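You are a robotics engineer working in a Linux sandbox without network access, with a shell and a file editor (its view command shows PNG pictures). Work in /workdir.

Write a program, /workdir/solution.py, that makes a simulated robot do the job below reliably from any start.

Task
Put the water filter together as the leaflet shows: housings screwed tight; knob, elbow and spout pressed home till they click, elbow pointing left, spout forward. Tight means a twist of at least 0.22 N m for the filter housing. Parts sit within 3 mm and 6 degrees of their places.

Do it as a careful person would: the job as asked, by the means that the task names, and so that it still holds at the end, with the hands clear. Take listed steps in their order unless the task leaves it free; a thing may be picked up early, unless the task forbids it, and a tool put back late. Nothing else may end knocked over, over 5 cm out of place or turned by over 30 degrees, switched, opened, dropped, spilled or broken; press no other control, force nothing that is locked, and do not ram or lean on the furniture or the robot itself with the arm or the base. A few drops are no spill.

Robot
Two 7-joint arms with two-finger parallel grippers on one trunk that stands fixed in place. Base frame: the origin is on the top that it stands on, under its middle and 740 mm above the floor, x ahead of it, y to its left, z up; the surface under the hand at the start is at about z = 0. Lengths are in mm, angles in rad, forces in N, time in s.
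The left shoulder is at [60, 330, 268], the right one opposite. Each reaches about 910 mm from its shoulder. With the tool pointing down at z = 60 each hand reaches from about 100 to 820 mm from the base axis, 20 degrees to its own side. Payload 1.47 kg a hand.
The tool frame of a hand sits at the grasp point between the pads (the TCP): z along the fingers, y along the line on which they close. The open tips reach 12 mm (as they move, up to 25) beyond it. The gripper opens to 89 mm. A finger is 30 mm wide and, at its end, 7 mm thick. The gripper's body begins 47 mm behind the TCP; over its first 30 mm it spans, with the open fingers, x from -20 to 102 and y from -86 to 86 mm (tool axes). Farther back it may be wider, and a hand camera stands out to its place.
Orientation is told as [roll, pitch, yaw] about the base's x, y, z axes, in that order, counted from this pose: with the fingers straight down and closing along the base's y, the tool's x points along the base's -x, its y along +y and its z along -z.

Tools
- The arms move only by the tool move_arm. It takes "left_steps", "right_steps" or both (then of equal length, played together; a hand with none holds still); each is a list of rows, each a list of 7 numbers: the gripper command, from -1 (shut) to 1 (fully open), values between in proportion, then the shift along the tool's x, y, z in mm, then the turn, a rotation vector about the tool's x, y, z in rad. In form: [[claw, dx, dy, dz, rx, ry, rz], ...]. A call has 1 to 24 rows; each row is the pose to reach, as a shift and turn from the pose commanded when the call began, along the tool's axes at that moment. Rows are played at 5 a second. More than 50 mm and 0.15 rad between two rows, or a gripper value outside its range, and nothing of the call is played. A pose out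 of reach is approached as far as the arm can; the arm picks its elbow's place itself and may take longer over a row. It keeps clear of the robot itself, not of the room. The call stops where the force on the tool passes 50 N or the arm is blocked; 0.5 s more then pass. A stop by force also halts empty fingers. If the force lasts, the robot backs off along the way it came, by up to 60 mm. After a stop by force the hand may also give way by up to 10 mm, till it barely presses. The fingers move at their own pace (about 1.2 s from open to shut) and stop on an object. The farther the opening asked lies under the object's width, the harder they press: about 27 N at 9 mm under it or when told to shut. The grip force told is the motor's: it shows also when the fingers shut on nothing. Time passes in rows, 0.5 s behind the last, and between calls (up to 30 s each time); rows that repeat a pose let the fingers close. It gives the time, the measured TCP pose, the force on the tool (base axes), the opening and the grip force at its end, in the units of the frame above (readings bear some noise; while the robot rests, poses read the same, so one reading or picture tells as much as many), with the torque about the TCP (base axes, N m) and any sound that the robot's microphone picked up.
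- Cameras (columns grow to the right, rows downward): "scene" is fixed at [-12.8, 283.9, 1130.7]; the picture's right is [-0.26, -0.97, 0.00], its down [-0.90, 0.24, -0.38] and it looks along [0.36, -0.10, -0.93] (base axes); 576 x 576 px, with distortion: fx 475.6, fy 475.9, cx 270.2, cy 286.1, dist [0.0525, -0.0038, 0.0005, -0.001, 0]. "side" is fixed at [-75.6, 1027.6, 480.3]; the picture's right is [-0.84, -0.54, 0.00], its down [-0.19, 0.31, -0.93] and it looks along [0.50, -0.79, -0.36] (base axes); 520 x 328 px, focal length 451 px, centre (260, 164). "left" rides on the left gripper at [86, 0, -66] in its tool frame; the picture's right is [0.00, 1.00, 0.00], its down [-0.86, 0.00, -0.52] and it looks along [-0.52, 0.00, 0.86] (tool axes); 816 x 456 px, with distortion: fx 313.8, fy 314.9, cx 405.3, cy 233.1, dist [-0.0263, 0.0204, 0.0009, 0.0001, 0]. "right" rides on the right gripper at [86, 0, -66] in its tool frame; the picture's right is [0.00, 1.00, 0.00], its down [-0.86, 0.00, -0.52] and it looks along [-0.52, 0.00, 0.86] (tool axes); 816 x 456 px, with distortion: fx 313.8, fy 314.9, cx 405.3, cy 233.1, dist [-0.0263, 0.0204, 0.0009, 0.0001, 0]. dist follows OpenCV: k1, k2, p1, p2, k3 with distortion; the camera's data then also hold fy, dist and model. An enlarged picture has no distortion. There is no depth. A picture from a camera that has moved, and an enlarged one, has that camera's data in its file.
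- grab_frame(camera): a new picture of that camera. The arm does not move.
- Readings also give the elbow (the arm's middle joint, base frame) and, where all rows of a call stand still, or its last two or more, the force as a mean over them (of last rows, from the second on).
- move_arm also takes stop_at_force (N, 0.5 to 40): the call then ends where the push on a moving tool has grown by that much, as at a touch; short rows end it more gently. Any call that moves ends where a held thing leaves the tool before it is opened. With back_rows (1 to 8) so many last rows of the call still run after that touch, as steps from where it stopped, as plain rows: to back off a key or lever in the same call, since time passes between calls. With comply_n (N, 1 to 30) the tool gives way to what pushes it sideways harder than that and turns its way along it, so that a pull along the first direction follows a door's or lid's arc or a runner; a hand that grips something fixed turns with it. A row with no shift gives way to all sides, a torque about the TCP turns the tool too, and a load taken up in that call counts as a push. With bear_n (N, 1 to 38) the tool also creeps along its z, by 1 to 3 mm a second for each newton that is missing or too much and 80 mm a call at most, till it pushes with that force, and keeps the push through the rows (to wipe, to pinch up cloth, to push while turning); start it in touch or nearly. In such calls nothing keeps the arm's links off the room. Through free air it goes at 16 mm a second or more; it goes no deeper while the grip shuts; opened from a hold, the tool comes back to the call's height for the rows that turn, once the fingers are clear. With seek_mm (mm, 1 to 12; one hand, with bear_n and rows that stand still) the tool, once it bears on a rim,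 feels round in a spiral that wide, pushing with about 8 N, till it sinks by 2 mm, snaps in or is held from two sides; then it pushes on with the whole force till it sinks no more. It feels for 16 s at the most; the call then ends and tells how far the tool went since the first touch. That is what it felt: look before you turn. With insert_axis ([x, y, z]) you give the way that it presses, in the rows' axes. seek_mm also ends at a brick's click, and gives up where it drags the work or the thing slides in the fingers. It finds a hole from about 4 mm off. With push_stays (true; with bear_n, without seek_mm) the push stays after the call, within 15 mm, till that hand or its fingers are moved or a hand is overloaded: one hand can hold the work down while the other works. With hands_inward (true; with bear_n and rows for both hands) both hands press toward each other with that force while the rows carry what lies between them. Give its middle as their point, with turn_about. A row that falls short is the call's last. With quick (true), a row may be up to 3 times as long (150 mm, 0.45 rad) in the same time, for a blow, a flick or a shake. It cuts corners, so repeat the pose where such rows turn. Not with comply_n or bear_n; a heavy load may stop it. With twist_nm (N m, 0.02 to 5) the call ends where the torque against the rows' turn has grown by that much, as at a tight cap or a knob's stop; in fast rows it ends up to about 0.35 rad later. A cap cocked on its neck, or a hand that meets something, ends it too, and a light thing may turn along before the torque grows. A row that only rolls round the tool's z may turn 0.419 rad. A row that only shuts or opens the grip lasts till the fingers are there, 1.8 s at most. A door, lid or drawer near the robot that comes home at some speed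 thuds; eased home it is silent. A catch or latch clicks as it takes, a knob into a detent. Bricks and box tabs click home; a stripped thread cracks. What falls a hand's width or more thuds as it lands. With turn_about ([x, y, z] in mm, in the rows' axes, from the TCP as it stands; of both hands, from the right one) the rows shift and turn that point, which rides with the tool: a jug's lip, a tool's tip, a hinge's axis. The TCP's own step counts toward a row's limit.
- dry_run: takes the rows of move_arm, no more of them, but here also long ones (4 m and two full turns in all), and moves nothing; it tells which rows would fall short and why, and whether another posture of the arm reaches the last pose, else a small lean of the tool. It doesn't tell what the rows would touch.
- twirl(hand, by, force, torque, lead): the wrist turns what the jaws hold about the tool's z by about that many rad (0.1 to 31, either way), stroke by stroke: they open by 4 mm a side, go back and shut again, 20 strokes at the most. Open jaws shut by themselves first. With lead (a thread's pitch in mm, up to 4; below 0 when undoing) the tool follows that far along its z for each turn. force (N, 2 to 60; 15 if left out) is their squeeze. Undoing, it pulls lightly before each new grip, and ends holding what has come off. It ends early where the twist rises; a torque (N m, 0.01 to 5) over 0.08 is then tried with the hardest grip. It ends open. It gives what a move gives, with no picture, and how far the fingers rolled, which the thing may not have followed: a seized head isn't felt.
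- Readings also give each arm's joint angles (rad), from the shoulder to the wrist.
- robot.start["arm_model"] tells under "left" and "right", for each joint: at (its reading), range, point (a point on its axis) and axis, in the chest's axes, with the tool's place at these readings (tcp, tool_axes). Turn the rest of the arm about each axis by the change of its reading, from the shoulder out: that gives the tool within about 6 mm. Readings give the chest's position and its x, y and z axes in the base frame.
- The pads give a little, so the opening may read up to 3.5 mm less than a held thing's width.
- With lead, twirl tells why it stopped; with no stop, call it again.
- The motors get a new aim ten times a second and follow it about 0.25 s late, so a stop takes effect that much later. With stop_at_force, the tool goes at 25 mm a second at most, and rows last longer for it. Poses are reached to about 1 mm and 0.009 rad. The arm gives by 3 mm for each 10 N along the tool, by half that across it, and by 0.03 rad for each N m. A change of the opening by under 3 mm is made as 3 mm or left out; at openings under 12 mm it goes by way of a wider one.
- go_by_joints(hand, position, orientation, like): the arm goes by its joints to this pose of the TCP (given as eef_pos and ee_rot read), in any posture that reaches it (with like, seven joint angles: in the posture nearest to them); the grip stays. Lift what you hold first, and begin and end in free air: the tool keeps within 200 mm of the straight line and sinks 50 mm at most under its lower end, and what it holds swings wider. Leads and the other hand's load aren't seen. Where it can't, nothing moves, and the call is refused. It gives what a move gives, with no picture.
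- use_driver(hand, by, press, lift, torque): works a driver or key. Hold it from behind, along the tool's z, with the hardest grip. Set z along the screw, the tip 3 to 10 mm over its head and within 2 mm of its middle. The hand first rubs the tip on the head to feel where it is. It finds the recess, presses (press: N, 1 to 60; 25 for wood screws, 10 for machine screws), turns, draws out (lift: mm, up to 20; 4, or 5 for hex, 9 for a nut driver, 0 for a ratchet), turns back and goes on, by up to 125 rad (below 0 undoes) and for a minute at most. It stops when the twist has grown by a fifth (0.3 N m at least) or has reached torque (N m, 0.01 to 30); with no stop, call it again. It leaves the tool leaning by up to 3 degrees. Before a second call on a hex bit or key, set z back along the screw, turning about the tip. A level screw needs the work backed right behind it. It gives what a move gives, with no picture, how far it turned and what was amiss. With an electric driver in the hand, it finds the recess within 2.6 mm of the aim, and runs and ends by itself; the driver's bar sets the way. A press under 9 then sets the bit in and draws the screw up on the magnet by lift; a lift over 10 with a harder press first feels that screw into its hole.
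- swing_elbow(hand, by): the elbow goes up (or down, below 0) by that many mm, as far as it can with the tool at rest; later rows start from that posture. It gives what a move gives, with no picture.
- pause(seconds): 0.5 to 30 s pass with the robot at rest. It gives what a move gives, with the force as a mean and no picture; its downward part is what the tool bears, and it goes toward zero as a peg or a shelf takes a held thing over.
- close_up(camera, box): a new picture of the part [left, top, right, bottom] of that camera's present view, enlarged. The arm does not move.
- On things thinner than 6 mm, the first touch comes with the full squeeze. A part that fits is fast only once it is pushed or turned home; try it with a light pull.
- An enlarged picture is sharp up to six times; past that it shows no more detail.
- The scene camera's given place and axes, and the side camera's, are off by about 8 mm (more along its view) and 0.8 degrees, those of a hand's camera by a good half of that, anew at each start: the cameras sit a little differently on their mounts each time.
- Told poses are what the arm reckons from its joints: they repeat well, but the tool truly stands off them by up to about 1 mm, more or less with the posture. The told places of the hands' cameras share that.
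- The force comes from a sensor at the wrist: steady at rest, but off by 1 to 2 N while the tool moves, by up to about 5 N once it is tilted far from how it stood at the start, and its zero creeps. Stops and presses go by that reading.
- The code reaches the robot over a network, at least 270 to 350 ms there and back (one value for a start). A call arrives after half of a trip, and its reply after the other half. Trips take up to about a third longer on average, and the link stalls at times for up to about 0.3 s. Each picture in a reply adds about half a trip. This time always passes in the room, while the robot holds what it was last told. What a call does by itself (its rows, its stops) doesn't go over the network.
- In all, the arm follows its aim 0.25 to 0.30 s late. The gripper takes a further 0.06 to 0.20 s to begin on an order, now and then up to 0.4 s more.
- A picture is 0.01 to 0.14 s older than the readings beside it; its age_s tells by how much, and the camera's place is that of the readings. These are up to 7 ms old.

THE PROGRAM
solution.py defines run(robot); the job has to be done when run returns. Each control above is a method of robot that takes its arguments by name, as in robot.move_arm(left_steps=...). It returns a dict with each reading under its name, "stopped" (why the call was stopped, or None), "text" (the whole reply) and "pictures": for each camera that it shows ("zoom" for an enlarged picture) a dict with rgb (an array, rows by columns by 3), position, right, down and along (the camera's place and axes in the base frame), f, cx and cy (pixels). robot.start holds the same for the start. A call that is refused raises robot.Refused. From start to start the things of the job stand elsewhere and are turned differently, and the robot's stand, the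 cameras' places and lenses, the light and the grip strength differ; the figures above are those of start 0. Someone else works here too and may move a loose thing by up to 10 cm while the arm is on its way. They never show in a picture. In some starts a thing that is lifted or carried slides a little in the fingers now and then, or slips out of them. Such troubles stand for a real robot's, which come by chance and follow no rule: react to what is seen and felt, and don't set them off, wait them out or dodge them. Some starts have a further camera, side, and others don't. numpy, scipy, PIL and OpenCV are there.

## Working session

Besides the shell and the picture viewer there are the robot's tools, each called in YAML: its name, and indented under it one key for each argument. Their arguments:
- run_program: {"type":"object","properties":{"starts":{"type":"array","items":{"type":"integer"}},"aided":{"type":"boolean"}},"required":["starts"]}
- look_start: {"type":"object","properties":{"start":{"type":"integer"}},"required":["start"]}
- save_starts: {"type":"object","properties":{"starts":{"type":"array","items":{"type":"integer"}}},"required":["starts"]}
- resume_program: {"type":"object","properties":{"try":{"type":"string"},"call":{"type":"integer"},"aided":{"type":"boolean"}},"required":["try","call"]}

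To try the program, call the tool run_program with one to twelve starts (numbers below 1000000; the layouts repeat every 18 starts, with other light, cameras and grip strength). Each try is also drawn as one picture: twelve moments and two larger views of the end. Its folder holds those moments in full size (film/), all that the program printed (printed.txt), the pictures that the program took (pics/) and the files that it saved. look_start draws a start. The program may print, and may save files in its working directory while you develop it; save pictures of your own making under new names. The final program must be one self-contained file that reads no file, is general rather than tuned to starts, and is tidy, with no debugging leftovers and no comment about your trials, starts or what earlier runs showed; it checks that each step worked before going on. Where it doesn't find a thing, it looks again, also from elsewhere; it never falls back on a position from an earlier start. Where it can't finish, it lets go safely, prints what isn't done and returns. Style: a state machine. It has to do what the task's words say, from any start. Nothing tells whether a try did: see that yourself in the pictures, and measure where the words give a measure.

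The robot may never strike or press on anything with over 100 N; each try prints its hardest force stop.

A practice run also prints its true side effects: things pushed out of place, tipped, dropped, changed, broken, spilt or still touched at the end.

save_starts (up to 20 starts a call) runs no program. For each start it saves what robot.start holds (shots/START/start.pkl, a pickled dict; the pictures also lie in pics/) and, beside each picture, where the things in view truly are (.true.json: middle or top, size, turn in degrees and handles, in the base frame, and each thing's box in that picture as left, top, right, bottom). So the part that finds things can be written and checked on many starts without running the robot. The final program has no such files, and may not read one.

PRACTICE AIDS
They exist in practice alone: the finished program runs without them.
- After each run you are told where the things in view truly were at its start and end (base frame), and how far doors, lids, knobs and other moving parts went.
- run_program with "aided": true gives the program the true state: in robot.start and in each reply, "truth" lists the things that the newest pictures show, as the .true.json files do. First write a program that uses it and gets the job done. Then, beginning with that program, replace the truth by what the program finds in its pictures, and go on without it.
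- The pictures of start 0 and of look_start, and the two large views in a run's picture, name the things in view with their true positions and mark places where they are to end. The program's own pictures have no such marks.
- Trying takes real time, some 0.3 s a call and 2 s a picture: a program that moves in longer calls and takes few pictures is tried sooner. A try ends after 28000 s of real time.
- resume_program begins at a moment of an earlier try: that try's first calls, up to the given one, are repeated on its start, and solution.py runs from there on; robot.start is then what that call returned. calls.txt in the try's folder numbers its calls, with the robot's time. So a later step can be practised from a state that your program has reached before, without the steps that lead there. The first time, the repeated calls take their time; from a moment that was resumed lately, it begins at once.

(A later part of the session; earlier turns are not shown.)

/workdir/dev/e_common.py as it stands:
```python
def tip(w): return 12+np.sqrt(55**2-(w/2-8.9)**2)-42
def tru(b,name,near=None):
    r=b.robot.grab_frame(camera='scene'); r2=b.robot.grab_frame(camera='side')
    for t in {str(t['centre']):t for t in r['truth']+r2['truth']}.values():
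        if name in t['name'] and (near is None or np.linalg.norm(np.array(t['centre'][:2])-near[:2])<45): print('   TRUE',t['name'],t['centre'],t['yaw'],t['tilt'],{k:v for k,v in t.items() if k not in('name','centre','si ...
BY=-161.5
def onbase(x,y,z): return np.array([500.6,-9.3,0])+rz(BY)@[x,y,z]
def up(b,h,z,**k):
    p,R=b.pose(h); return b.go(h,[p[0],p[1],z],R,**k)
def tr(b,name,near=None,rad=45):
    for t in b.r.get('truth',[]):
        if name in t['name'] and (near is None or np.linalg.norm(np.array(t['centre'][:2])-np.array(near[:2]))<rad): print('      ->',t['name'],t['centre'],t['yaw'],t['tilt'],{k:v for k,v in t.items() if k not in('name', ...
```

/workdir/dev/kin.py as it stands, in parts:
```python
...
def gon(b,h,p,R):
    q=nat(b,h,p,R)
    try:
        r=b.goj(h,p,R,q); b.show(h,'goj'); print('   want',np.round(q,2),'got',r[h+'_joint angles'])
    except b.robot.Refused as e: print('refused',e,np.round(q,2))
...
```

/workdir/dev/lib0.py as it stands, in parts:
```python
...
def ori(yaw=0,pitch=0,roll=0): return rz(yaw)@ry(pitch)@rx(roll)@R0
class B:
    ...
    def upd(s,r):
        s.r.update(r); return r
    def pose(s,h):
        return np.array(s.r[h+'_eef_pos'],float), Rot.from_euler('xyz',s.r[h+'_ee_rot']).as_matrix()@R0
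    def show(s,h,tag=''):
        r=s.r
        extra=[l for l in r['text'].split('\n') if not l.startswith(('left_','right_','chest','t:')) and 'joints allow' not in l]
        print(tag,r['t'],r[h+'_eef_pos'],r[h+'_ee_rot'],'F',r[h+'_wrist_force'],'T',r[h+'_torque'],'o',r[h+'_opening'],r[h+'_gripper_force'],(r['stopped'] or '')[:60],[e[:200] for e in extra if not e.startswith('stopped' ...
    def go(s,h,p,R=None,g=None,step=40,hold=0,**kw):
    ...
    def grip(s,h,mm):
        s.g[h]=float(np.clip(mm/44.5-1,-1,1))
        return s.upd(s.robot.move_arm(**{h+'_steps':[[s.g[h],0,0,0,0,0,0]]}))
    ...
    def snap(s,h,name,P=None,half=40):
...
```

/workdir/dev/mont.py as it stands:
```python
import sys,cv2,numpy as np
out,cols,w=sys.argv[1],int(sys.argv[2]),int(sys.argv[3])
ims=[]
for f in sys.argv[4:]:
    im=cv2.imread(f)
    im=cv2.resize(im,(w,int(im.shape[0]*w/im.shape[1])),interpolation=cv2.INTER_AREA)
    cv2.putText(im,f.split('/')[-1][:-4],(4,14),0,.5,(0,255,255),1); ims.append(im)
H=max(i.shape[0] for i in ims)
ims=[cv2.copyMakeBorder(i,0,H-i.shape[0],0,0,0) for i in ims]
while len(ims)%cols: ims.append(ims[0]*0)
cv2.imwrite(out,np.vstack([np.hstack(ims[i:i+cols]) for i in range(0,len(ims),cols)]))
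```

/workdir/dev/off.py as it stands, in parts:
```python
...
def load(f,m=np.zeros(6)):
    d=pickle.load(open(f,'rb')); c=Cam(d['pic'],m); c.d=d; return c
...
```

```bash
cd /workdir
python3 - <<'EOF'
import pickle,numpy as np
d=pickle.load(open('shots/9/start.pkl','rb'))
for h in ('left','right'):
    m=d['arm_model'][h]; print(h,m['range'])
print(d['arm_model']['right'])
EOF
cat > dev/e9.py <<'EOF'
def run(robot):
    b=B(robot); h='right'; b.g[h]=70/44.5-1
    b.upd(robot.pause(seconds=.5)); up(b,h,300)
    R=ori(93+180); S=np.array([325.8,-317,0])
    gon(b,h,[S[0],S[1],200],R); b.grip(h,34); up(b,h,32+tip(18),hold=2); b.snap(h,'el0'); b.grip(h,0); b.show(h,'elbow'); up(b,h,90,step=10); b.show(h,'lift'); up(b,h,260); b.snap(h,'el1'); tr(b,'elbow')
    R=ori(BY+180); P=onbase(-147,13.7,0)
    gon(b,h,[P[0],P[1],260],R); print(b.r['right_joint angles']); b.go(h,[P[0],P[1],48+14+6+12+tip(18)],R,hold=2); b.show(h,'hover'); b.snap(h,'el2'); tr(b,'elbow')
    for f in (4,8,12,16,22,30):
        r=b.go(h,[P[0],P[1],48+12+tip(18)-12],R,step=1.5,stop_at_force=f); b.show(h,f'press{f}'); tr(b,'elbow')
        if 'heard' in r['text']: break
    b.snap(h,'el3')
    for i in range(3):
        b.upd(robot.move_arm(right_steps=[[-1,0,0,0,0,0,.05]]*3)); b.show(h,'twist'); tr(b,'elbow')
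    b.upd(robot.move_arm(right_steps=[[-1,0,0,0,0,0,-.15]]*3)); b.show(h,'twist'); tr(b,'elbow')
    b.grip(h,34); up(b,h,300); tr(b,'elbow')
    R=ori(93+180); S=np.array([425.7,-313,0])
    gon(b,h,[S[0],S[1],260],R); b.grip(h,30); up(b,h,20+108+tip(9),hold=2); b.snap(h,'sp0'); b.grip(h,0); b.show(h,'spout'); up(b,h,190,step=10); b.show(h,'lift'); up(b,h,340); b.snap(h,'sp1'); tr(b,'spout')
    R=ori(BY+90+180); P=onbase(147,13.7,0)
    gon(b,h,[P[0],P[1],340],R); print(b.r['right_joint angles']); b.go(h,[P[0],P[1],48+14+6+108+tip(9)],R,hold=2); b.show(h,'hover'); b.snap(h,'sp2'); tr(b,'spout')
    for f in (4,8,12,16,22,30):
        r=b.go(h,[P[0],P[1],48+108+tip(9)-12],R,step=1.5,stop_at_force=f); b.show(h,f'press{f}'); tr(b,'spout')
        if 'heard' in r['text']: break
    b.snap(h,'sp3')
    b.grip(h,30); up(b,h,340); tr(b,'spout')
EOF
cd dev; cat lib0.py kin.py e_common.py e9.py | sed 's/b.show(h,.goj.); print.*$/pass/' > ../solution.py
```

```text
left [[-3.05433, 3.05433], [-2.02458, 2.05949], [-3.05433, 3.05433], [-0.05236, 3.15905], [-3.05433, 3.05433], [-1.65806, 3.10669], [-3.05433, 3.05433]]
right [[-3.05433, 3.05433], [-2.02458, 2.05949], [-3.05433, 3.05433], [-0.05236, 3.15905], [-3.05433, 3.05433], [-1.65806, 3.10669], [-3.05433, 3.05433]]
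{'at': [0.81332, -0.25866, -0.14399, 1.93889, -0.03718, 1.45857, -2.46336], 'range': [[-3.05433, 3.05433], [-2.02458, 2.05949], [-3.05433, 3.05433], [-0.05236, 3.15905], [-3.05433, 3.05433], [-1.65806, 3.10669], [-3.05433, 3.05433]], 'point': [[60.0, -330.0, 0.0], [60.0, -330.0, 0.0], [8.5, -384.4, 283.3], [48.5, -353.1, 296.6], [322.0, -136.3, 335.3], [322.0, -136.3, 335.3], [381.3, -88.6, 238.3]], 'axis': [[0.0, 0.0, 1.0], [-0.7266, 0.687, 0.0], [-0.1757, -0.1858, 0.9668], [-0.6239, 0.7807, 0.0367], [0.7737, 0.6236, -0.1118], [-0.6275, 0.7786, -0.0002], [0.0004, 0.0, -1.0]], 'slides': [False, False, False, False, False, False, False], 'tcp': [381.3, -88.6, 88.5], 'tool_axes': [[-1.0, -0.0002, -0.0004], [-0.0002, 1.0, 0.0], [0.0004, 0.0, -1.0]]}
```

resume_program:
  try: "011_start9"
  call: 97
  aided: true

```text
start 9: the program ran to its end; ended at 343 s after 42 calls; force stops 0; side effects: none; picture: runs/013_start9/film.png
truly, at the start (base frame, mm): water filter base middle [501.0, -9.0, 31.0], turned -161.0 degrees; rubber seal middle [250.0, 452.0, 15.0], turned -8.0 degrees; sediment cartridge middle [433.0, 316.0, 47.0], turned -8.0 degrees; rubber seal middle [349.0, 438.0, 15.0], turned -8.0 degrees; carbon cartridge middle [275.0, 337.0, 47.0], turned -13.0 degrees; rubber seal middle [448.0, 425.0, 15.0], turned -8.0 degrees; mineral cartridge middle [334.0, 330.0, 47.0], turned -8.0 degrees; filter housing middle [221.0, -226.0, 57.0], turned 3.0 degrees; filter housing middle [321.0, -222.0, 57.0], turned 3.0 degrees; filter housing middle [421.0, -217.0, 57.0], turned 3.0 degrees; filter spout middle [427.0, -343.0, 88.0], turned 3.0 degrees; inlet elbow middle [326.0, -325.0, 28.0], turned 93.0 degrees; flow knob middle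 [280.0, -325.0, 13.0], turned -7.0 degrees; cartridge tray middle [341.0, 384.0, 6.0], turned -98.0 degrees; water filter leaflet middle [640.0, 445.0, 133.0], turned -90.0 degrees; housing tray middle [324.0, -277.0, 10.0], turned -87.0 degrees
truly, at the end (base frame, mm): water filter base middle [501.0, -10.0, 31.0], turned -161.0 degrees; rubber seal middle [251.0, 450.0, 15.0], turned -8.0 degrees; sediment cartridge middle [432.0, 312.0, 47.0], turned -8.0 degrees; rubber seal middle [349.0, 436.0, 15.0], turned -8.0 degrees; carbon cartridge middle [505.0, -22.0, 89.0], turned 101.0 degrees; rubber seal middle [424.0, -50.0, 34.0], turned 111.0 degrees; mineral cartridge middle [425.0, -50.0, 89.0], turned 108.0 degrees; filter housing middle [221.0, -226.0, 57.0], turned 3.0 degrees; filter housing middle [425.0, -50.0, 89.0], turned -10.0 degrees; filter housing middle [421.0, -217.0, 57.0], turned 3.0 degrees; filter spout middle [357.0, -44.0, 117.0], turned -161.0 degrees; inlet elbow middle [652.0, 26.0, 56.0], turned -162.0 degrees; flow knob middle [280.0, -325.0, 13.0], turned -7.0 degrees; cartridge tray middle [341.0, 381.0, 6.0], turned -98.0 degrees; housing tray middle [324.0, -277.0, 10.0], turned -87.0 degrees
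topped in row 8 (right hand): the force on the tool changed 
      -> inlet elbow [653.0, 26.0, 57.0] -162.0 1 
press16 296.0 [644.3, 24.4, 84.7] [-0.002, 0.003, 0.323] F [-0.4, 0.6, 0.8] T [0.03, -0.04, -0.02] o 18.2 28.1 stopped in row 9 (right hand): the force on the tool changed ['heard: snap']
      -> inlet elbow [653.0, 27.0, 56.0] -162.0 1 
twist 298.1 [644.0, 24.0, 84.8] [-0.004, 0.007, 0.279] F [0.7, 2.0, 0.5] T [0.04, -0.02, 0.01] o 18.2 27.7  ['heard: pop']
      -> inlet elbow [652.0, 26.0, 56.0] -164.0 0 
twist 299.6 [644.0, 24.2, 84.7] [-0.007, 0.01, 0.227] F [0.6, 1.5, 0.5] T [-0.02, 0.0, -0.01] o 18.2 27.8  
      -> inlet elbow [652.0, 26.0, 56.0] -167.0 1 
twist 301.1 [644.0, 24.2, 84.7] [-0.007, 0.009, 0.18] F [0.4, 0.7, 0.7] T [-0.05, 0.05, -0.01] o 18.2 27.7  
      -> inlet elbow [653.0, 25.0, 56.0] -170.0 0 
twist 302.6 [643.6, 24.5, 84.9] [-0.005, 0.004, 0.319] F [2.1, 2.0, -0.3] T [0.02, -0.05, -0.01] o 18.2 27.9  
      -> inlet elbow [652.0, 27.0, 56.0] -162.0 0 
      -> inlet elbow [652.0, 26.0, 56.0] -162.0 0 
spout 315.1 [425.5, -312.7, 153.1] [0.0, 0.0, -1.52] F [0.3, 0.4, 0.6] T [-0.07, -0.02, 0.0] o 9.9 27.5  
lift 316.8 [425.6, -313.1, 189.9] [0.0, 0.0, -1.52] F [0.2, 0.4, -0.2] T [-0.03, 0.03, 0.0] o 9.9 27.8  
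      -> filter spout [427.0, -343.0, 275.0] 3.0 2 
[0.721, -0.26, -0.014, 1.99, -0.003, 1.412, 1.955]
hover 328.0 [365.1, -69.6, 200.4] [0.0, -0.004, 1.888] F [0.1, 0.1, 0.1] T [-0.02, 0.02, 0.0] o 9.9 27.5  
      -> filter spout [356.0, -41.0, 135.0] -162.0 2 
press4 332.5 [365.9, -68.7, 182.0] [0.002, -0.002, 1.893] F [0.0, 0.2, 1.4] T [-0.08, 0.02, 0.0] o 9.9 27.8 stopped in row 15 (right hand): the force on the tool change 
      -> filter spout [357.0, -41.0, 117.0] -162.0 2 
press8 334.4 [366.3, -68.6, 182.0] [0.002, -0.002, 1.893] F [-0.2, 0.2, 1.4] T [-0.05, 0.0, 0.0] o 9.9 27.9 stopped in row 5 (right hand): the force on the tool changed 
      -> filter spout [357.0, -41.0, 117.0] -162.0 2 
press12 336.6 [366.3, -68.4, 181.8] [0.0, -0.002, 1.892] F [-0.2, 0.6, 2.3] T [-0.02, 0.03, -0.01] o 9.9 27.9 stopped in row 7 (right hand): the force on the tool changed 
      -> filter spout [356.0, -41.0, 117.0] -161.0 2 
press16 339.2 [366.2, -71.8, 178.6] [-0.003, 0.0, 1.89] F [0.6, -2.4, 2.3] T [-0.02, -0.04, 0.07] o 9.9 28.0 stopped in row 9 (right hand): the force on the tool changed ['heard: snap']
      -> filter spout [357.0, -44.0, 117.0] -161.0 0 
      -> filter spout [357.0, -44.0, 117.0] -161.0 0
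```

```bash
cd /workdir; head -30 runs/013_start9/printed.txt | cut -c1-230
```

```text
elbow 274.1 [325.6, -316.1, 56.7] [0.0, -0.002, -1.516] F [0.2, 0.1, 0.6] T [-0.02, 0.04, 0.01] o 18.2 27.8  
lift 275.7 [325.9, -316.6, 90.6] [0.002, -0.002, -1.516] F [0.0, 0.2, 0.3] T [-0.02, 0.01, -0.01] o 18.2 27.9  
      -> inlet elbow [327.0, -326.0, 230.0] 93.0 1 
[0.504, 1.028, 0.202, 0.387, -0.173, 1.724, -2.88]
hover 284.0 [643.7, 23.7, 104.5] [-0.002, 0.001, 0.323] F [0.3, 0.1, 0.2] T [-0.02, 0.05, 0.0] o 18.2 27.4  
      -> inlet elbow [652.0, 26.0, 76.0] -162.0 2 
press4 288.8 [644.9, 24.3, 86.2] [-0.002, 0.001, 0.323] F [-0.2, 0.4, 1.5] T [-0.05, 0.02, 0.0] o 18.2 28.4 stopped in row 17 (right hand): the force on the tool change 
      -> inlet elbow [653.0, 27.0, 57.0] -162.0 2 
press8 290.8 [644.6, 23.9, 86.1] [0.002, -0.002, 0.325] F [0.3, 0.8, 1.4] T [-0.01, 0.0, 0.0] o 18.2 28.1 stopped in row 6 (right hand): the force on the tool changed 
      -> inlet elbow [653.0, 26.0, 57.0] -162.0 1 
press12 293.3 [644.5, 23.8, 86.1] [0.003, -0.007, 0.323] F [0.0, 1.1, 1.6] T [0.01, 0.03, -0.01] o 18.2 28.3 stopped in row 8 (right hand): the force on the tool changed 
      -> inlet elbow [653.0, 26.0, 57.0] -162.0 1 
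press16 296.0 [644.3, 24.4, 84.7] [-0.002, 0.003, 0.323] F [-0.4, 0.6, 0.8] T [0.03, -0.04, -0.02] o 18.2 28.1 stopped in row 9 (right hand): the force on the tool changed ['heard: snap']
      -> inlet elbow [653.0, 27.0, 56.0] -162.0 1 
twist 298.1 [644.0, 24.0, 84.8] [-0.004, 0.007, 0.279] F [0.7, 2.0, 0.5] T [0.04, -0.02, 0.01] o 18.2 27.7  ['heard: pop']
      -> inlet elbow [652.0, 26.0, 56.0] -164.0 0 
twist 299.6 [644.0, 24.2, 84.7] [-0.007, 0.01, 0.227] F [0.6, 1.5, 0.5] T [-0.02, 0.0, -0.01] o 18.2 27.8  
      -> inlet elbow [652.0, 26.0, 56.0] -167.0 1 
twist 301.1 [644.0, 24.2, 84.7] [-0.007, 0.009, 0.18] F [0.4, 0.7, 0.7] T [-0.05, 0.05, -0.01] o 18.2 27.7  
      -> inlet elbow [653.0, 25.0, 56.0] -170.0 0 
twist 302.6 [643.6, 24.5, 84.9] [-0.005, 0.004, 0.319] F [2.1, 2.0, -0.3] T [0.02, -0.05, -0.01] o 18.2 27.9  
      -> inlet elbow [652.0, 27.0, 56.0] -162.0 0 
      -> inlet elbow [652.0, 26.0, 56.0] -162.0 0 
spout 315.1 [425.5, -312.7, 153.1] [0.0, 0.0, -1.52] F [0.3, 0.4, 0.6] T [-0.07, -0.02, 0.0] o 9.9 27.5  
lift 316.8 [425.6, -313.1, 189.9] [0.0, 0.0, -1.52] F [0.2, 0.4, -0.2] T [-0.03, 0.03, 0.0] o 9.9 27.8  
      -> filter spout [427.0, -343.0, 275.0] 3.0 2 
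[0.721, -0.26, -0.014, 1.99, -0.003, 1.412, 1.955]
hover 328.0 [365.1, -69.6, 200.4] [0.0, -0.004, 1.888] F [0.1, 0.1, 0.1] T [-0.02, 0.02, 0.0] o 9.9 27.5  
      -> filter spout [356.0, -41.0, 135.0] -162.0 2 
press4 332.5 [365.9, -68.7, 182.0] [0.002, -0.002, 1.893] F [0.0, 0.2, 1.4] T [-0.08, 0.02, 0.0] o 9.9 27.8 stopped in row 15 (right hand): the force on the tool change 
```

```bash
cd /workdir
cat > dev/e10.py <<'EOF'
def run(robot):
    b=B(robot); h='right'
    b.upd(robot.pause(seconds=30)); tr(b,'housing',onbase(85,14,0))
    R=ori(BY+90); P=onbase(-85,13.7,0)
    gon(b,h,[P[0],P[1],260],R); b.grip(h,60); up(b,h,35+tip(45),hold=2); b.grip(h,30); b.show(h,'grip'); b.snap(h,'d0')
    for i in range(6):
        p,R=b.pose(h); b.go(h,p+[-5,0,0],R,step=2); b.show(h,'drag'); tr(b,'base')
    b.grip(h,60); up(b,h,260)
    for i in range(4):
        b.upd(robot.pause(seconds=30)); robot.grab_frame(camera='scene'); b.upd(robot.pause(seconds=1)); tr(b,'housing',onbase(85,14,0)); tr(b,'base')
EOF
cd dev; cat lib0.py kin.py e_common.py e10.py | sed 's/b.show(h,.goj.); print.*$/pass/' > ../solution.py; tail -1 ../runs/013_start9/calls.txt
```

```text
139 343.1 s move_arm
```

resume_program:
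  try: "013_start9"
  call: 139
  aided: true

```text
start 9: the program ran to its end; ended at 530 s after 26 calls; force stops 0; side effects: none; picture: runs/014_start9/film.png
truly, at the start (base frame, mm): water filter base middle [501.0, -9.0, 31.0], turned -161.0 degrees; rubber seal middle [250.0, 452.0, 15.0], turned -8.0 degrees; sediment cartridge middle [433.0, 316.0, 47.0], turned -8.0 degrees; rubber seal middle [349.0, 438.0, 15.0], turned -8.0 degrees; carbon cartridge middle [275.0, 337.0, 47.0], turned -13.0 degrees; rubber seal middle [448.0, 425.0, 15.0], turned -8.0 degrees; mineral cartridge middle [334.0, 330.0, 47.0], turned -8.0 degrees; filter housing middle [221.0, -226.0, 57.0], turned 3.0 degrees; filter housing middle [321.0, -222.0, 57.0], turned 3.0 degrees; filter housing middle [421.0, -217.0, 57.0], turned 3.0 degrees; filter spout middle [427.0, -343.0, 88.0], turned 3.0 degrees; inlet elbow middle [326.0, -325.0, 28.0], turned 93.0 degrees; flow knob middle [280.0, -325.0, 13.0], turned -7.0 degrees; cartridge tray middle [341.0, 384.0, 6.0], turned -98.0 degrees; water filter leaflet middle [640.0, 445.0, 133.0], turned -90.0 degrees; housing tray middle [324.0, -277.0, 10.0], turned -87.0 degrees
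truly, at the end (base frame, mm): water filter base middle [476.0, -12.0, 31.0], turned -161.0 degrees; rubber seal middle [251.0, 450.0, 15.0], turned -8.0 degrees; sediment cartridge middle [432.0, 312.0, 47.0], turned -8.0 degrees; rubber seal middle [349.0, 436.0, 15.0], turned -8.0 degrees; carbon cartridge middle [480.0, -25.0, 89.0], turned 102.0 degrees; rubber seal middle [400.0, -53.0, 34.0], turned 112.0 degrees; mineral cartridge middle [401.0, -53.0, 89.0], turned 108.0 degrees; filter housing middle [221.0, -226.0, 57.0], turned 3.0 degrees; filter housing middle [400.0, -53.0, 89.0], turned -10.0 degrees; filter housing middle [421.0, -217.0, 57.0], turned 3.0 degrees; filter spout middle [332.0, -47.0, 117.0], turned -161.0 degrees; inlet elbow middle [628.0, 25.0, 57.0], turned -162.0 degrees; flow knob middle [280.0, -325.0, 13.0], turned -7.0 degrees; cartridge tray middle [341.0, 381.0, 6.0], turned -98.0 degrees; housing tray middle [324.0, -277.0, 10.0], turned -87.0 degrees
      -> filter housing [424.0, -49.0, 89.0] -11.0 0 
grip 383.0 [586.1, 3.4, 58.1] [-0.019, -0.005, -1.249] F [0.7, -0.7, 3.5] T [-0.24, 0.67, -0.02] o 45.2 27.7  
drag 385.0 [585.8, 3.3, 57.9] [-0.009, -0.005, -1.251] F [11.2, 3.3, 0.4] T [-0.19, 0.49, 0.04] o 45.2 27.5  
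      -> water filter base [500.0, -9.0, 31.0] -162.0 0 
drag 386.5 [581.1, 2.7, 57.5] [0.002, -0.007, -1.253] F [10.2, 1.0, 0.1] T [-0.16, 0.44, 0.13] o 45.2 28.1  
      -> water filter base [496.0, -10.0, 31.0] -162.0 0 
drag 388.0 [576.2, 2.0, 57.7] [0.003, -0.007, -1.255] F [10.7, 1.1, 0.5] T [-0.25, 0.61, 0.06] o 45.2 28.3  
      -> water filter base [491.0, -11.0, 31.0] -162.0 0 
drag 389.5 [571.3, 2.2, 57.7] [0.005, -0.007, -1.253] F [8.9, -0.4, 0.4] T [-0.27, 0.44, 0.09] o 45.2 28.0  
      -> water filter base [486.0, -11.0, 31.0] -161.0 0 
drag 390.9 [566.4, 1.9, 57.7] [0.003, -0.007, -1.253] F [11.1, 1.0, 0.3] T [-0.25, 0.56, 0.01] o 45.2 27.4  
      -> water filter base [481.0, -12.0, 31.0] -161.0 0 
drag 392.4 [561.2, 1.8, 57.7] [0.002, -0.007, -1.253] F [7.9, 0.3, 0.3] T [-0.02, -0.18, -0.05] o 45.2 28.5  
      -> water filter base [476.0, -12.0, 31.0] -161.0 0 
      -> filter housing [400.0, -53.0, 89.0] -10.0 0 
      -> water filter base [476.0, -12.0, 31.0] -161.0 0 
      -> filter housing [400.0, -53.0, 89.0] -10.0 0 
      -> water filter base [476.0, -12.0, 31.0] -161.0 0 
      -> filter housing [400.0, -53.0, 89.0] -10.0 0 
      -> water filter base [476.0, -12.0, 31.0] -161.0 0 
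      -> filter housing [400.0, -53.0, 89.0] -10.0 0 
      -> water filter base [476.0, -12.0, 31.0] -161.0 0
```

```bash
cd /workdir
ls runs/00[6789]_start9/*.png runs/01[0-4]_start9/*.png | xargs -n1 basename | tr '\n' ' '; python3 dev/mont.py pics/a.png 2 700 runs/010_start9/sealh0.png runs/010_start9/seall0.png runs/013_start9/el2.png runs/013_start9/sp2.png runs/011_start9/hh.png runs/011_start9/carth.png
```

```text
cal00.png cal01.png cal02.png cal03.png cal04.png cal05.png cal06.png cal07.png cal08.png cal09.png film.png fing0.png fing50.png fing89.png gr0.png gr0z.png gr1.png gr1z.png gr2z.png gr3.png gr3z.png wall.png film.png leftcal00.png leftcal01.png leftcal02.png leftcal03.png leftcal04.png leftcal05.png leftcal06.png leftcal07.png leftcal08.png leftcal09.png leftfing.png leftfz0.png leftfz1.png rightcal00.png rightcal01.png rightcal02.png rightcal03.png rightcal04.png rightcal05.png rightcal06.png rightcal07.png rightcal08.png rightcal09.png rightfing.png rightfz0.png rightfz1.png x.png b0.png b0green.png b0in.png b0mid.png b0out.png b0stem.png b0yellow.png b1.png b1green.png b1in.png b1mid.png b1out.png b1stem.png b1yellow.png b2.png b2green.png b2in.png b2mid.png b2out.png b2stem.png b2yellow.png b3.png b3green.png b3in.png b3mid.png b3out.png b3stem.png b3yellow.png b4.png b4green.png b4in.png b4mid.png b4out.png b4stem.png b4yellow.png film.png p0.png p0elbow.png p0hous.png p0knob.png p0spout.png p0spoutf.png p1.png p1elbow.png p1hous.png p1knob.png p1spout.png p1spoutf.png p2.png p2elbow.png p2hous.png p2knob.png p2spout.png p2spoutf.png carth.png film.png knobh.png seal48.png seal52.png seal56.png seal60.png seald.png sealh.png carth.png film.png seald0.png seald50.png seald54.png sealh0.png sealh50.png sealh54.png seall0.png seall50.png seall54.png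 carth.png film.png hh.png hh2.png hh3.png ht0.png ht1.png ht2.png ht3.png film.png el0.png el1.png el2.png el3.png film.png sp0.png sp1.png sp2.png sp3.png d0.png film.png 
```

View /workdir/pics/a.png

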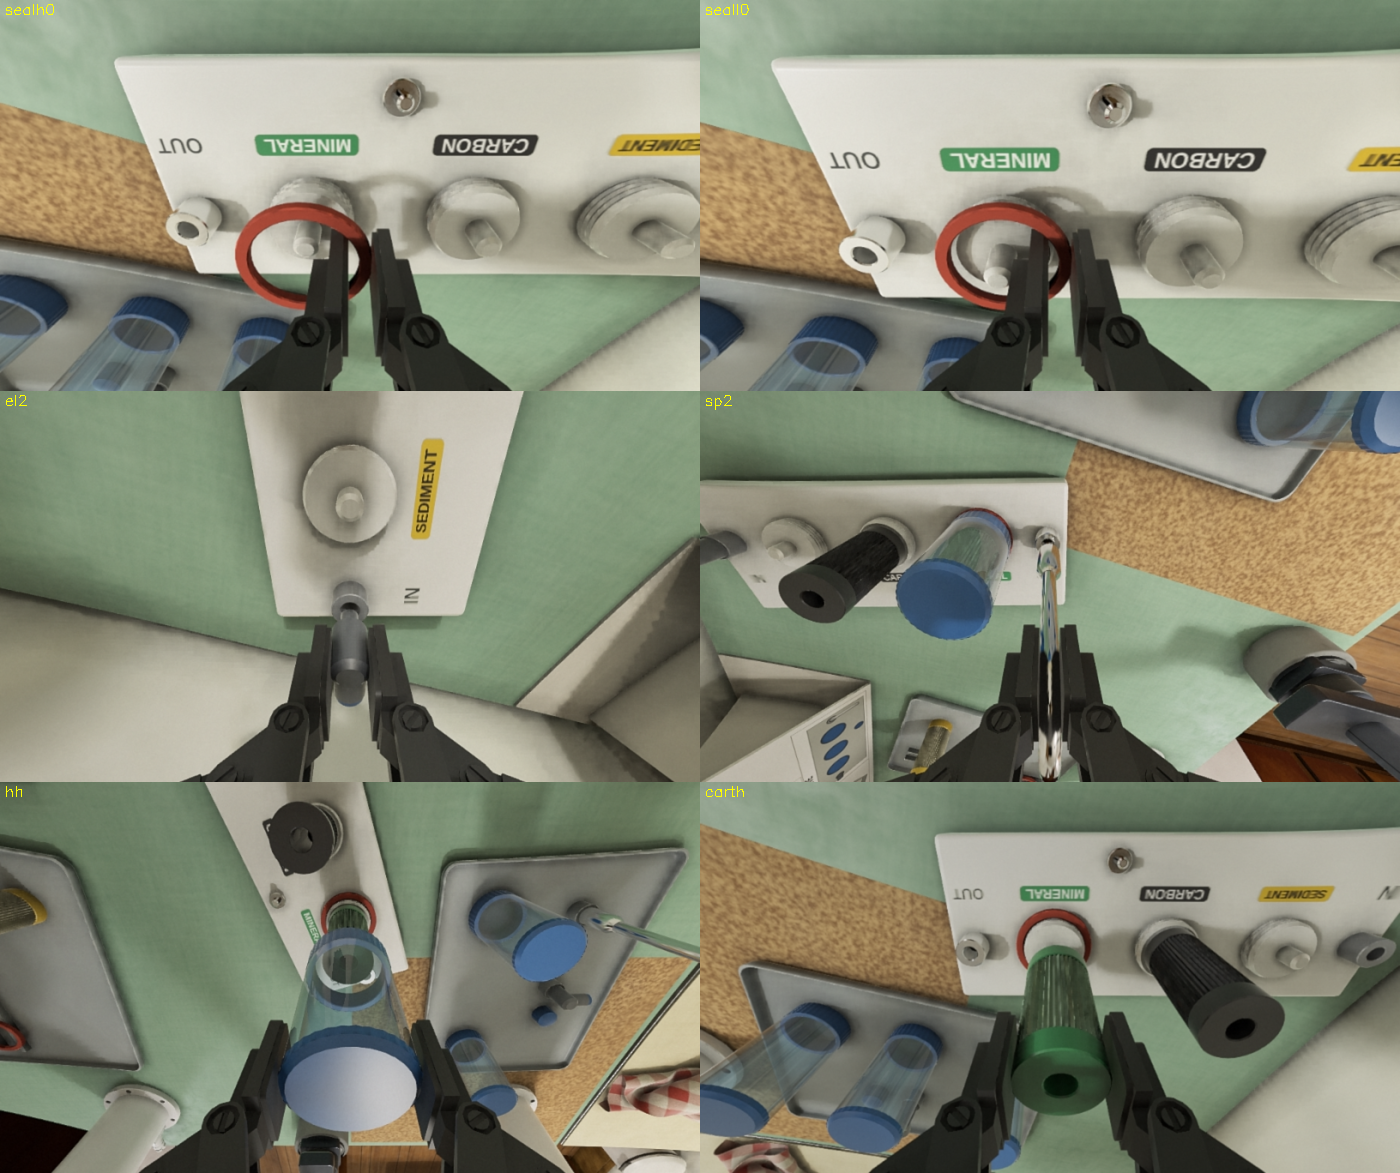

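```bash
cd /workdir; python3 dev/mont.py pics/a.png 2 816 runs/009_start9/seal60.png runs/007_start9/leftcal03.png runs/011_start9/hh.png shots/0/pics/000_side.png
```

```text
(no output)
```

View /workdir/pics/a.png

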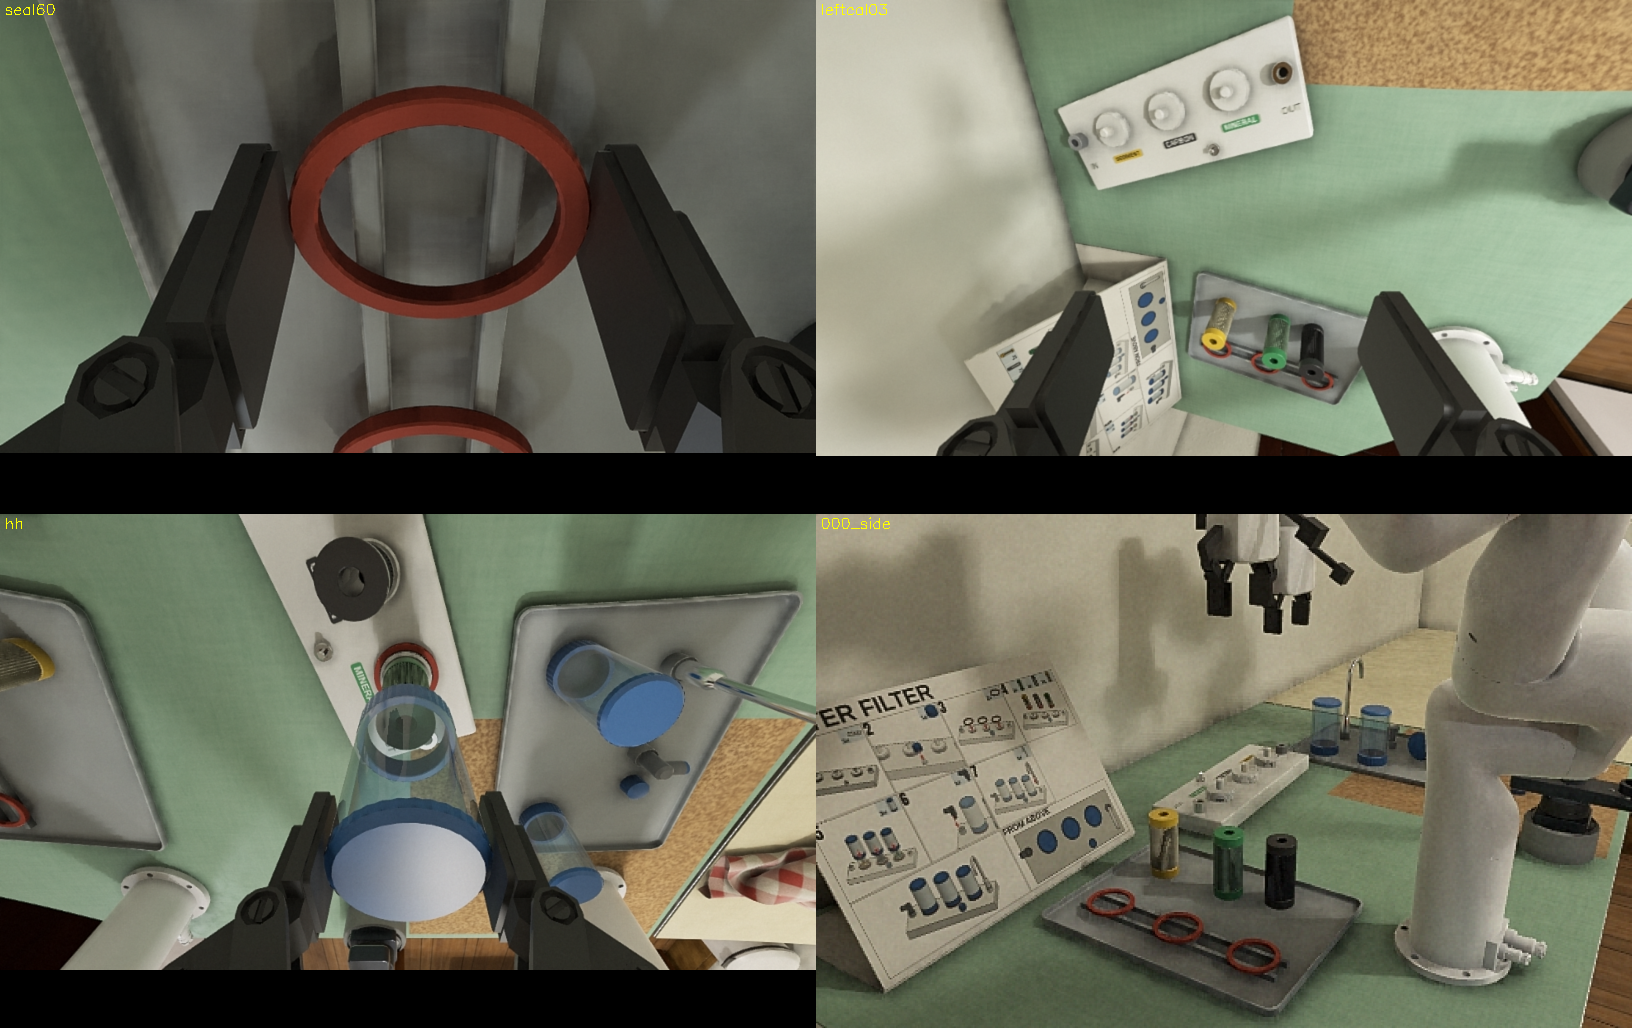

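```bash
cd /workdir
cat dev/fing.py; python3 - <<'EOF'
import pickle,numpy as np
np.set_printoptions(precision=4,suppress=True)
d=pickle.load(open('runs/007_start9/rightfz0.pkl','rb'))
print({k:v for k,v in d['pic'].items() if k!='rgb'}, d['pic']['rgb'].shape, d['opening'])
for n in 'm9l m9lt m9r m9rt'.split(): print(n,np.load(f'dev/{n}.npy'))
d=pickle.load(open('shots/9/start.pkl','rb')); print(d.keys()); print(d['text'][:300])
EOF
python3 dev/mont.py pics/a.png 2 700 runs/007_start9/rightfz0.png runs/007_start9/rightfz1.png
```

```text
from off import *
from scipy.ndimage import map_coordinates
# outline segments picked in the enlarged pictures; edge points are found to a fraction of a pixel
def edgepts(c,a,b,R=5,n=24):
    g=cv2.GaussianBlur(c.rgb.astype('f4').mean(2),(0,0),1); a=np.array(a,float); b=np.array(b,float)
    t=(b-a)/np.linalg.norm(b-a); nn=np.array([-t[1],t[0]]); P=a+np.linspace(0,1,n)[:,None]*(b-a)
    o=np.arange(-R,R+.01,.25); Q=P[:,None]+o[None,:,None]*nn
    v=map_coordinates(g,[Q[...,1],Q[...,0]],order=3); d=np.abs(np.gradient(v,axis=1)); d=np.maximum(d-.5*d.max(1,keepdims=True),0)*(abs(o-o[d.argmax(1)][:,None])<2.5)+1e-9
    return P+((d*o).sum(1)/d.sum(1))[:,None]*nn
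L={0:{'padfar':[(603,210),(522,425)],'padtip':[(578,65),(603,160)],'plate':[(508,52),(465,127)],'rib':[(438,152),(340,320)],'tip':[(520,41),(552,41)],'padnear':[(557,66),(454,282)]}}
L[1]={k:[(1635-816-u,v) for u,v in s] for k,s in L[0].items()}
def cam(h,k,m):
    c=load(f'../runs/007_start9/{h}fz{k}.pkl'); c.c0=np.array([86.5,0,-66.8]); c.A0=Rot.from_matrix(CA).as_matrix(); return c.set(m)
m=np.load('m9rt.npy'); print(m)
for k in (0,1):
    c=cam('right',k,m); print(c.K.ravel())
    for nm,(a,b) in L[k].items():
        U=edgepts(c,a,b,R=6 if nm!='padnear' else 4); d=c.ray(U); sg=2*k-1
        if nm in('padfar','padtip','padnear'): P=c.c+d*((sg*44.4-c.c[1])/d[:,1])[:,None]
        else:
            x={'plate':16,'rib':8,'tip':14}[nm]; P=c.c+d*((x-c.c[0])/d[:,0])[:,None]
        print(k,nm,P[2],P[12],P[-3])
print('---- joint fit')
def segs(g):
    padx,padz,py,ry,tz,nx=g
    return {'padfar':([-padx,44.4,-23],[-padx,44.4,2]),'padtip':([-9,44.4,padz],[8,44.4,padz]),'plate':([16,py,-7],[16,py,4]),'rib':([8,ry,-25],[8,ry,-6]),'tip':([14,47,tz],[14,50,tz]),'padnear':([nx,44.4,-23],[nx,44.4,2])}
def measure(h,m,g):
    O=[]
    for k in (0,1):
        c=cam(h,k,m)
        for nm,(a,b) in segs(g).items():
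            if nm=='padnear' and R_>5: continue
            S=np.array([1,2*k-1,1]); U=edgepts(c,c.proj(a*S),c.proj(b*S),R=R_ if nm!='padnear' else 4); O.append((k,nm,U))
    return O
def resid(h,m,g,O,cs):
    r=[]
    for k,nm,U in O:
        c=cs[k].set(m); S=np.array([1,2*k-1,1]); a,b=[c.proj(p*S) for p in segs(g)[nm]]; t=(b-a)/np.linalg.norm(b-a)
        r.append((U-a)@np.array([-t[1],t[0]])*(.3 if nm=='padnear' else 1))
    return np.concatenate(r)

g=np.array([15.7,9.6,50.6,57.5,9.4,13.6]); M0={h:np.load(f'm9{h[0]}t.npy') for h in ('right','left')}; M=dict(M0)
k_=816/500
LL={0:{'padfar':[(371,132),(324,260)],'padtip':[(355,33),(373,95)],'plate':[(309,26),(281,74)],'rib':[(265,90),(195,203)],'tip':[(319,17),(337,17)]},
    1:{'padfar':[(168,132),(220,255)],'padtip':[(188,35),(166,97)],'plate':[(240,28),(274,77)],'rib':[(286,94),(366,203)],'tip':[(204,18),(226,19)]}}
O={'right':[(k,nm,edgepts(cam('right',k,M['right']),a,b,R=5)) for k in (0,1) for nm,(a,b) in L[k].items()],
   'left':[(k,nm,edgepts(cam('left',k,M['left']),np.array(a)*k_,np.array(b)*k_,R=6)) for k in (0,1) for nm,(a,b) in LL[k].items()]}
cs={h:[cam(h,k,M[h]) for k in (0,1)] for h in M}
for w in (1,.01):
    def f(x):
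        return np.r_[resid('right',x[6:12],x[:6],O['right'],cs['right'])/.5,resid('left',x[12:],x[:6],O['left'],cs['left'])/.5,w*(x[6:12]-M0['right'])/[.5,.5,1.5,.001,.001,.002],w*(x[12:]-M0['left'])/[.7,.7,2,.002,.002,.002],(x[0]-x[5]-.0)/.05*(w<1),(x[1]-11)/.05*(w<1)]
    r=least_squares(f,np.r_[g,M['right'],M['left']],x_scale='jac'); g=r.x[:6]; M={'right':r.x[6:12],'left':r.x[12:]}
    print(g,[M[h]*[1,1,1,1e3,1e3,1e3] for h in M],np.median(abs(r.fun))*.5)
    print(r.fun[:-14].reshape(-1,24).mean(1)*.5)
print([M0[h]*[1,1,1,1e3,1e3,1e3] for h in M])Traceback (most recent call last):
  File "<stdin>", line 4, in <module>
KeyError: 'opening'
```

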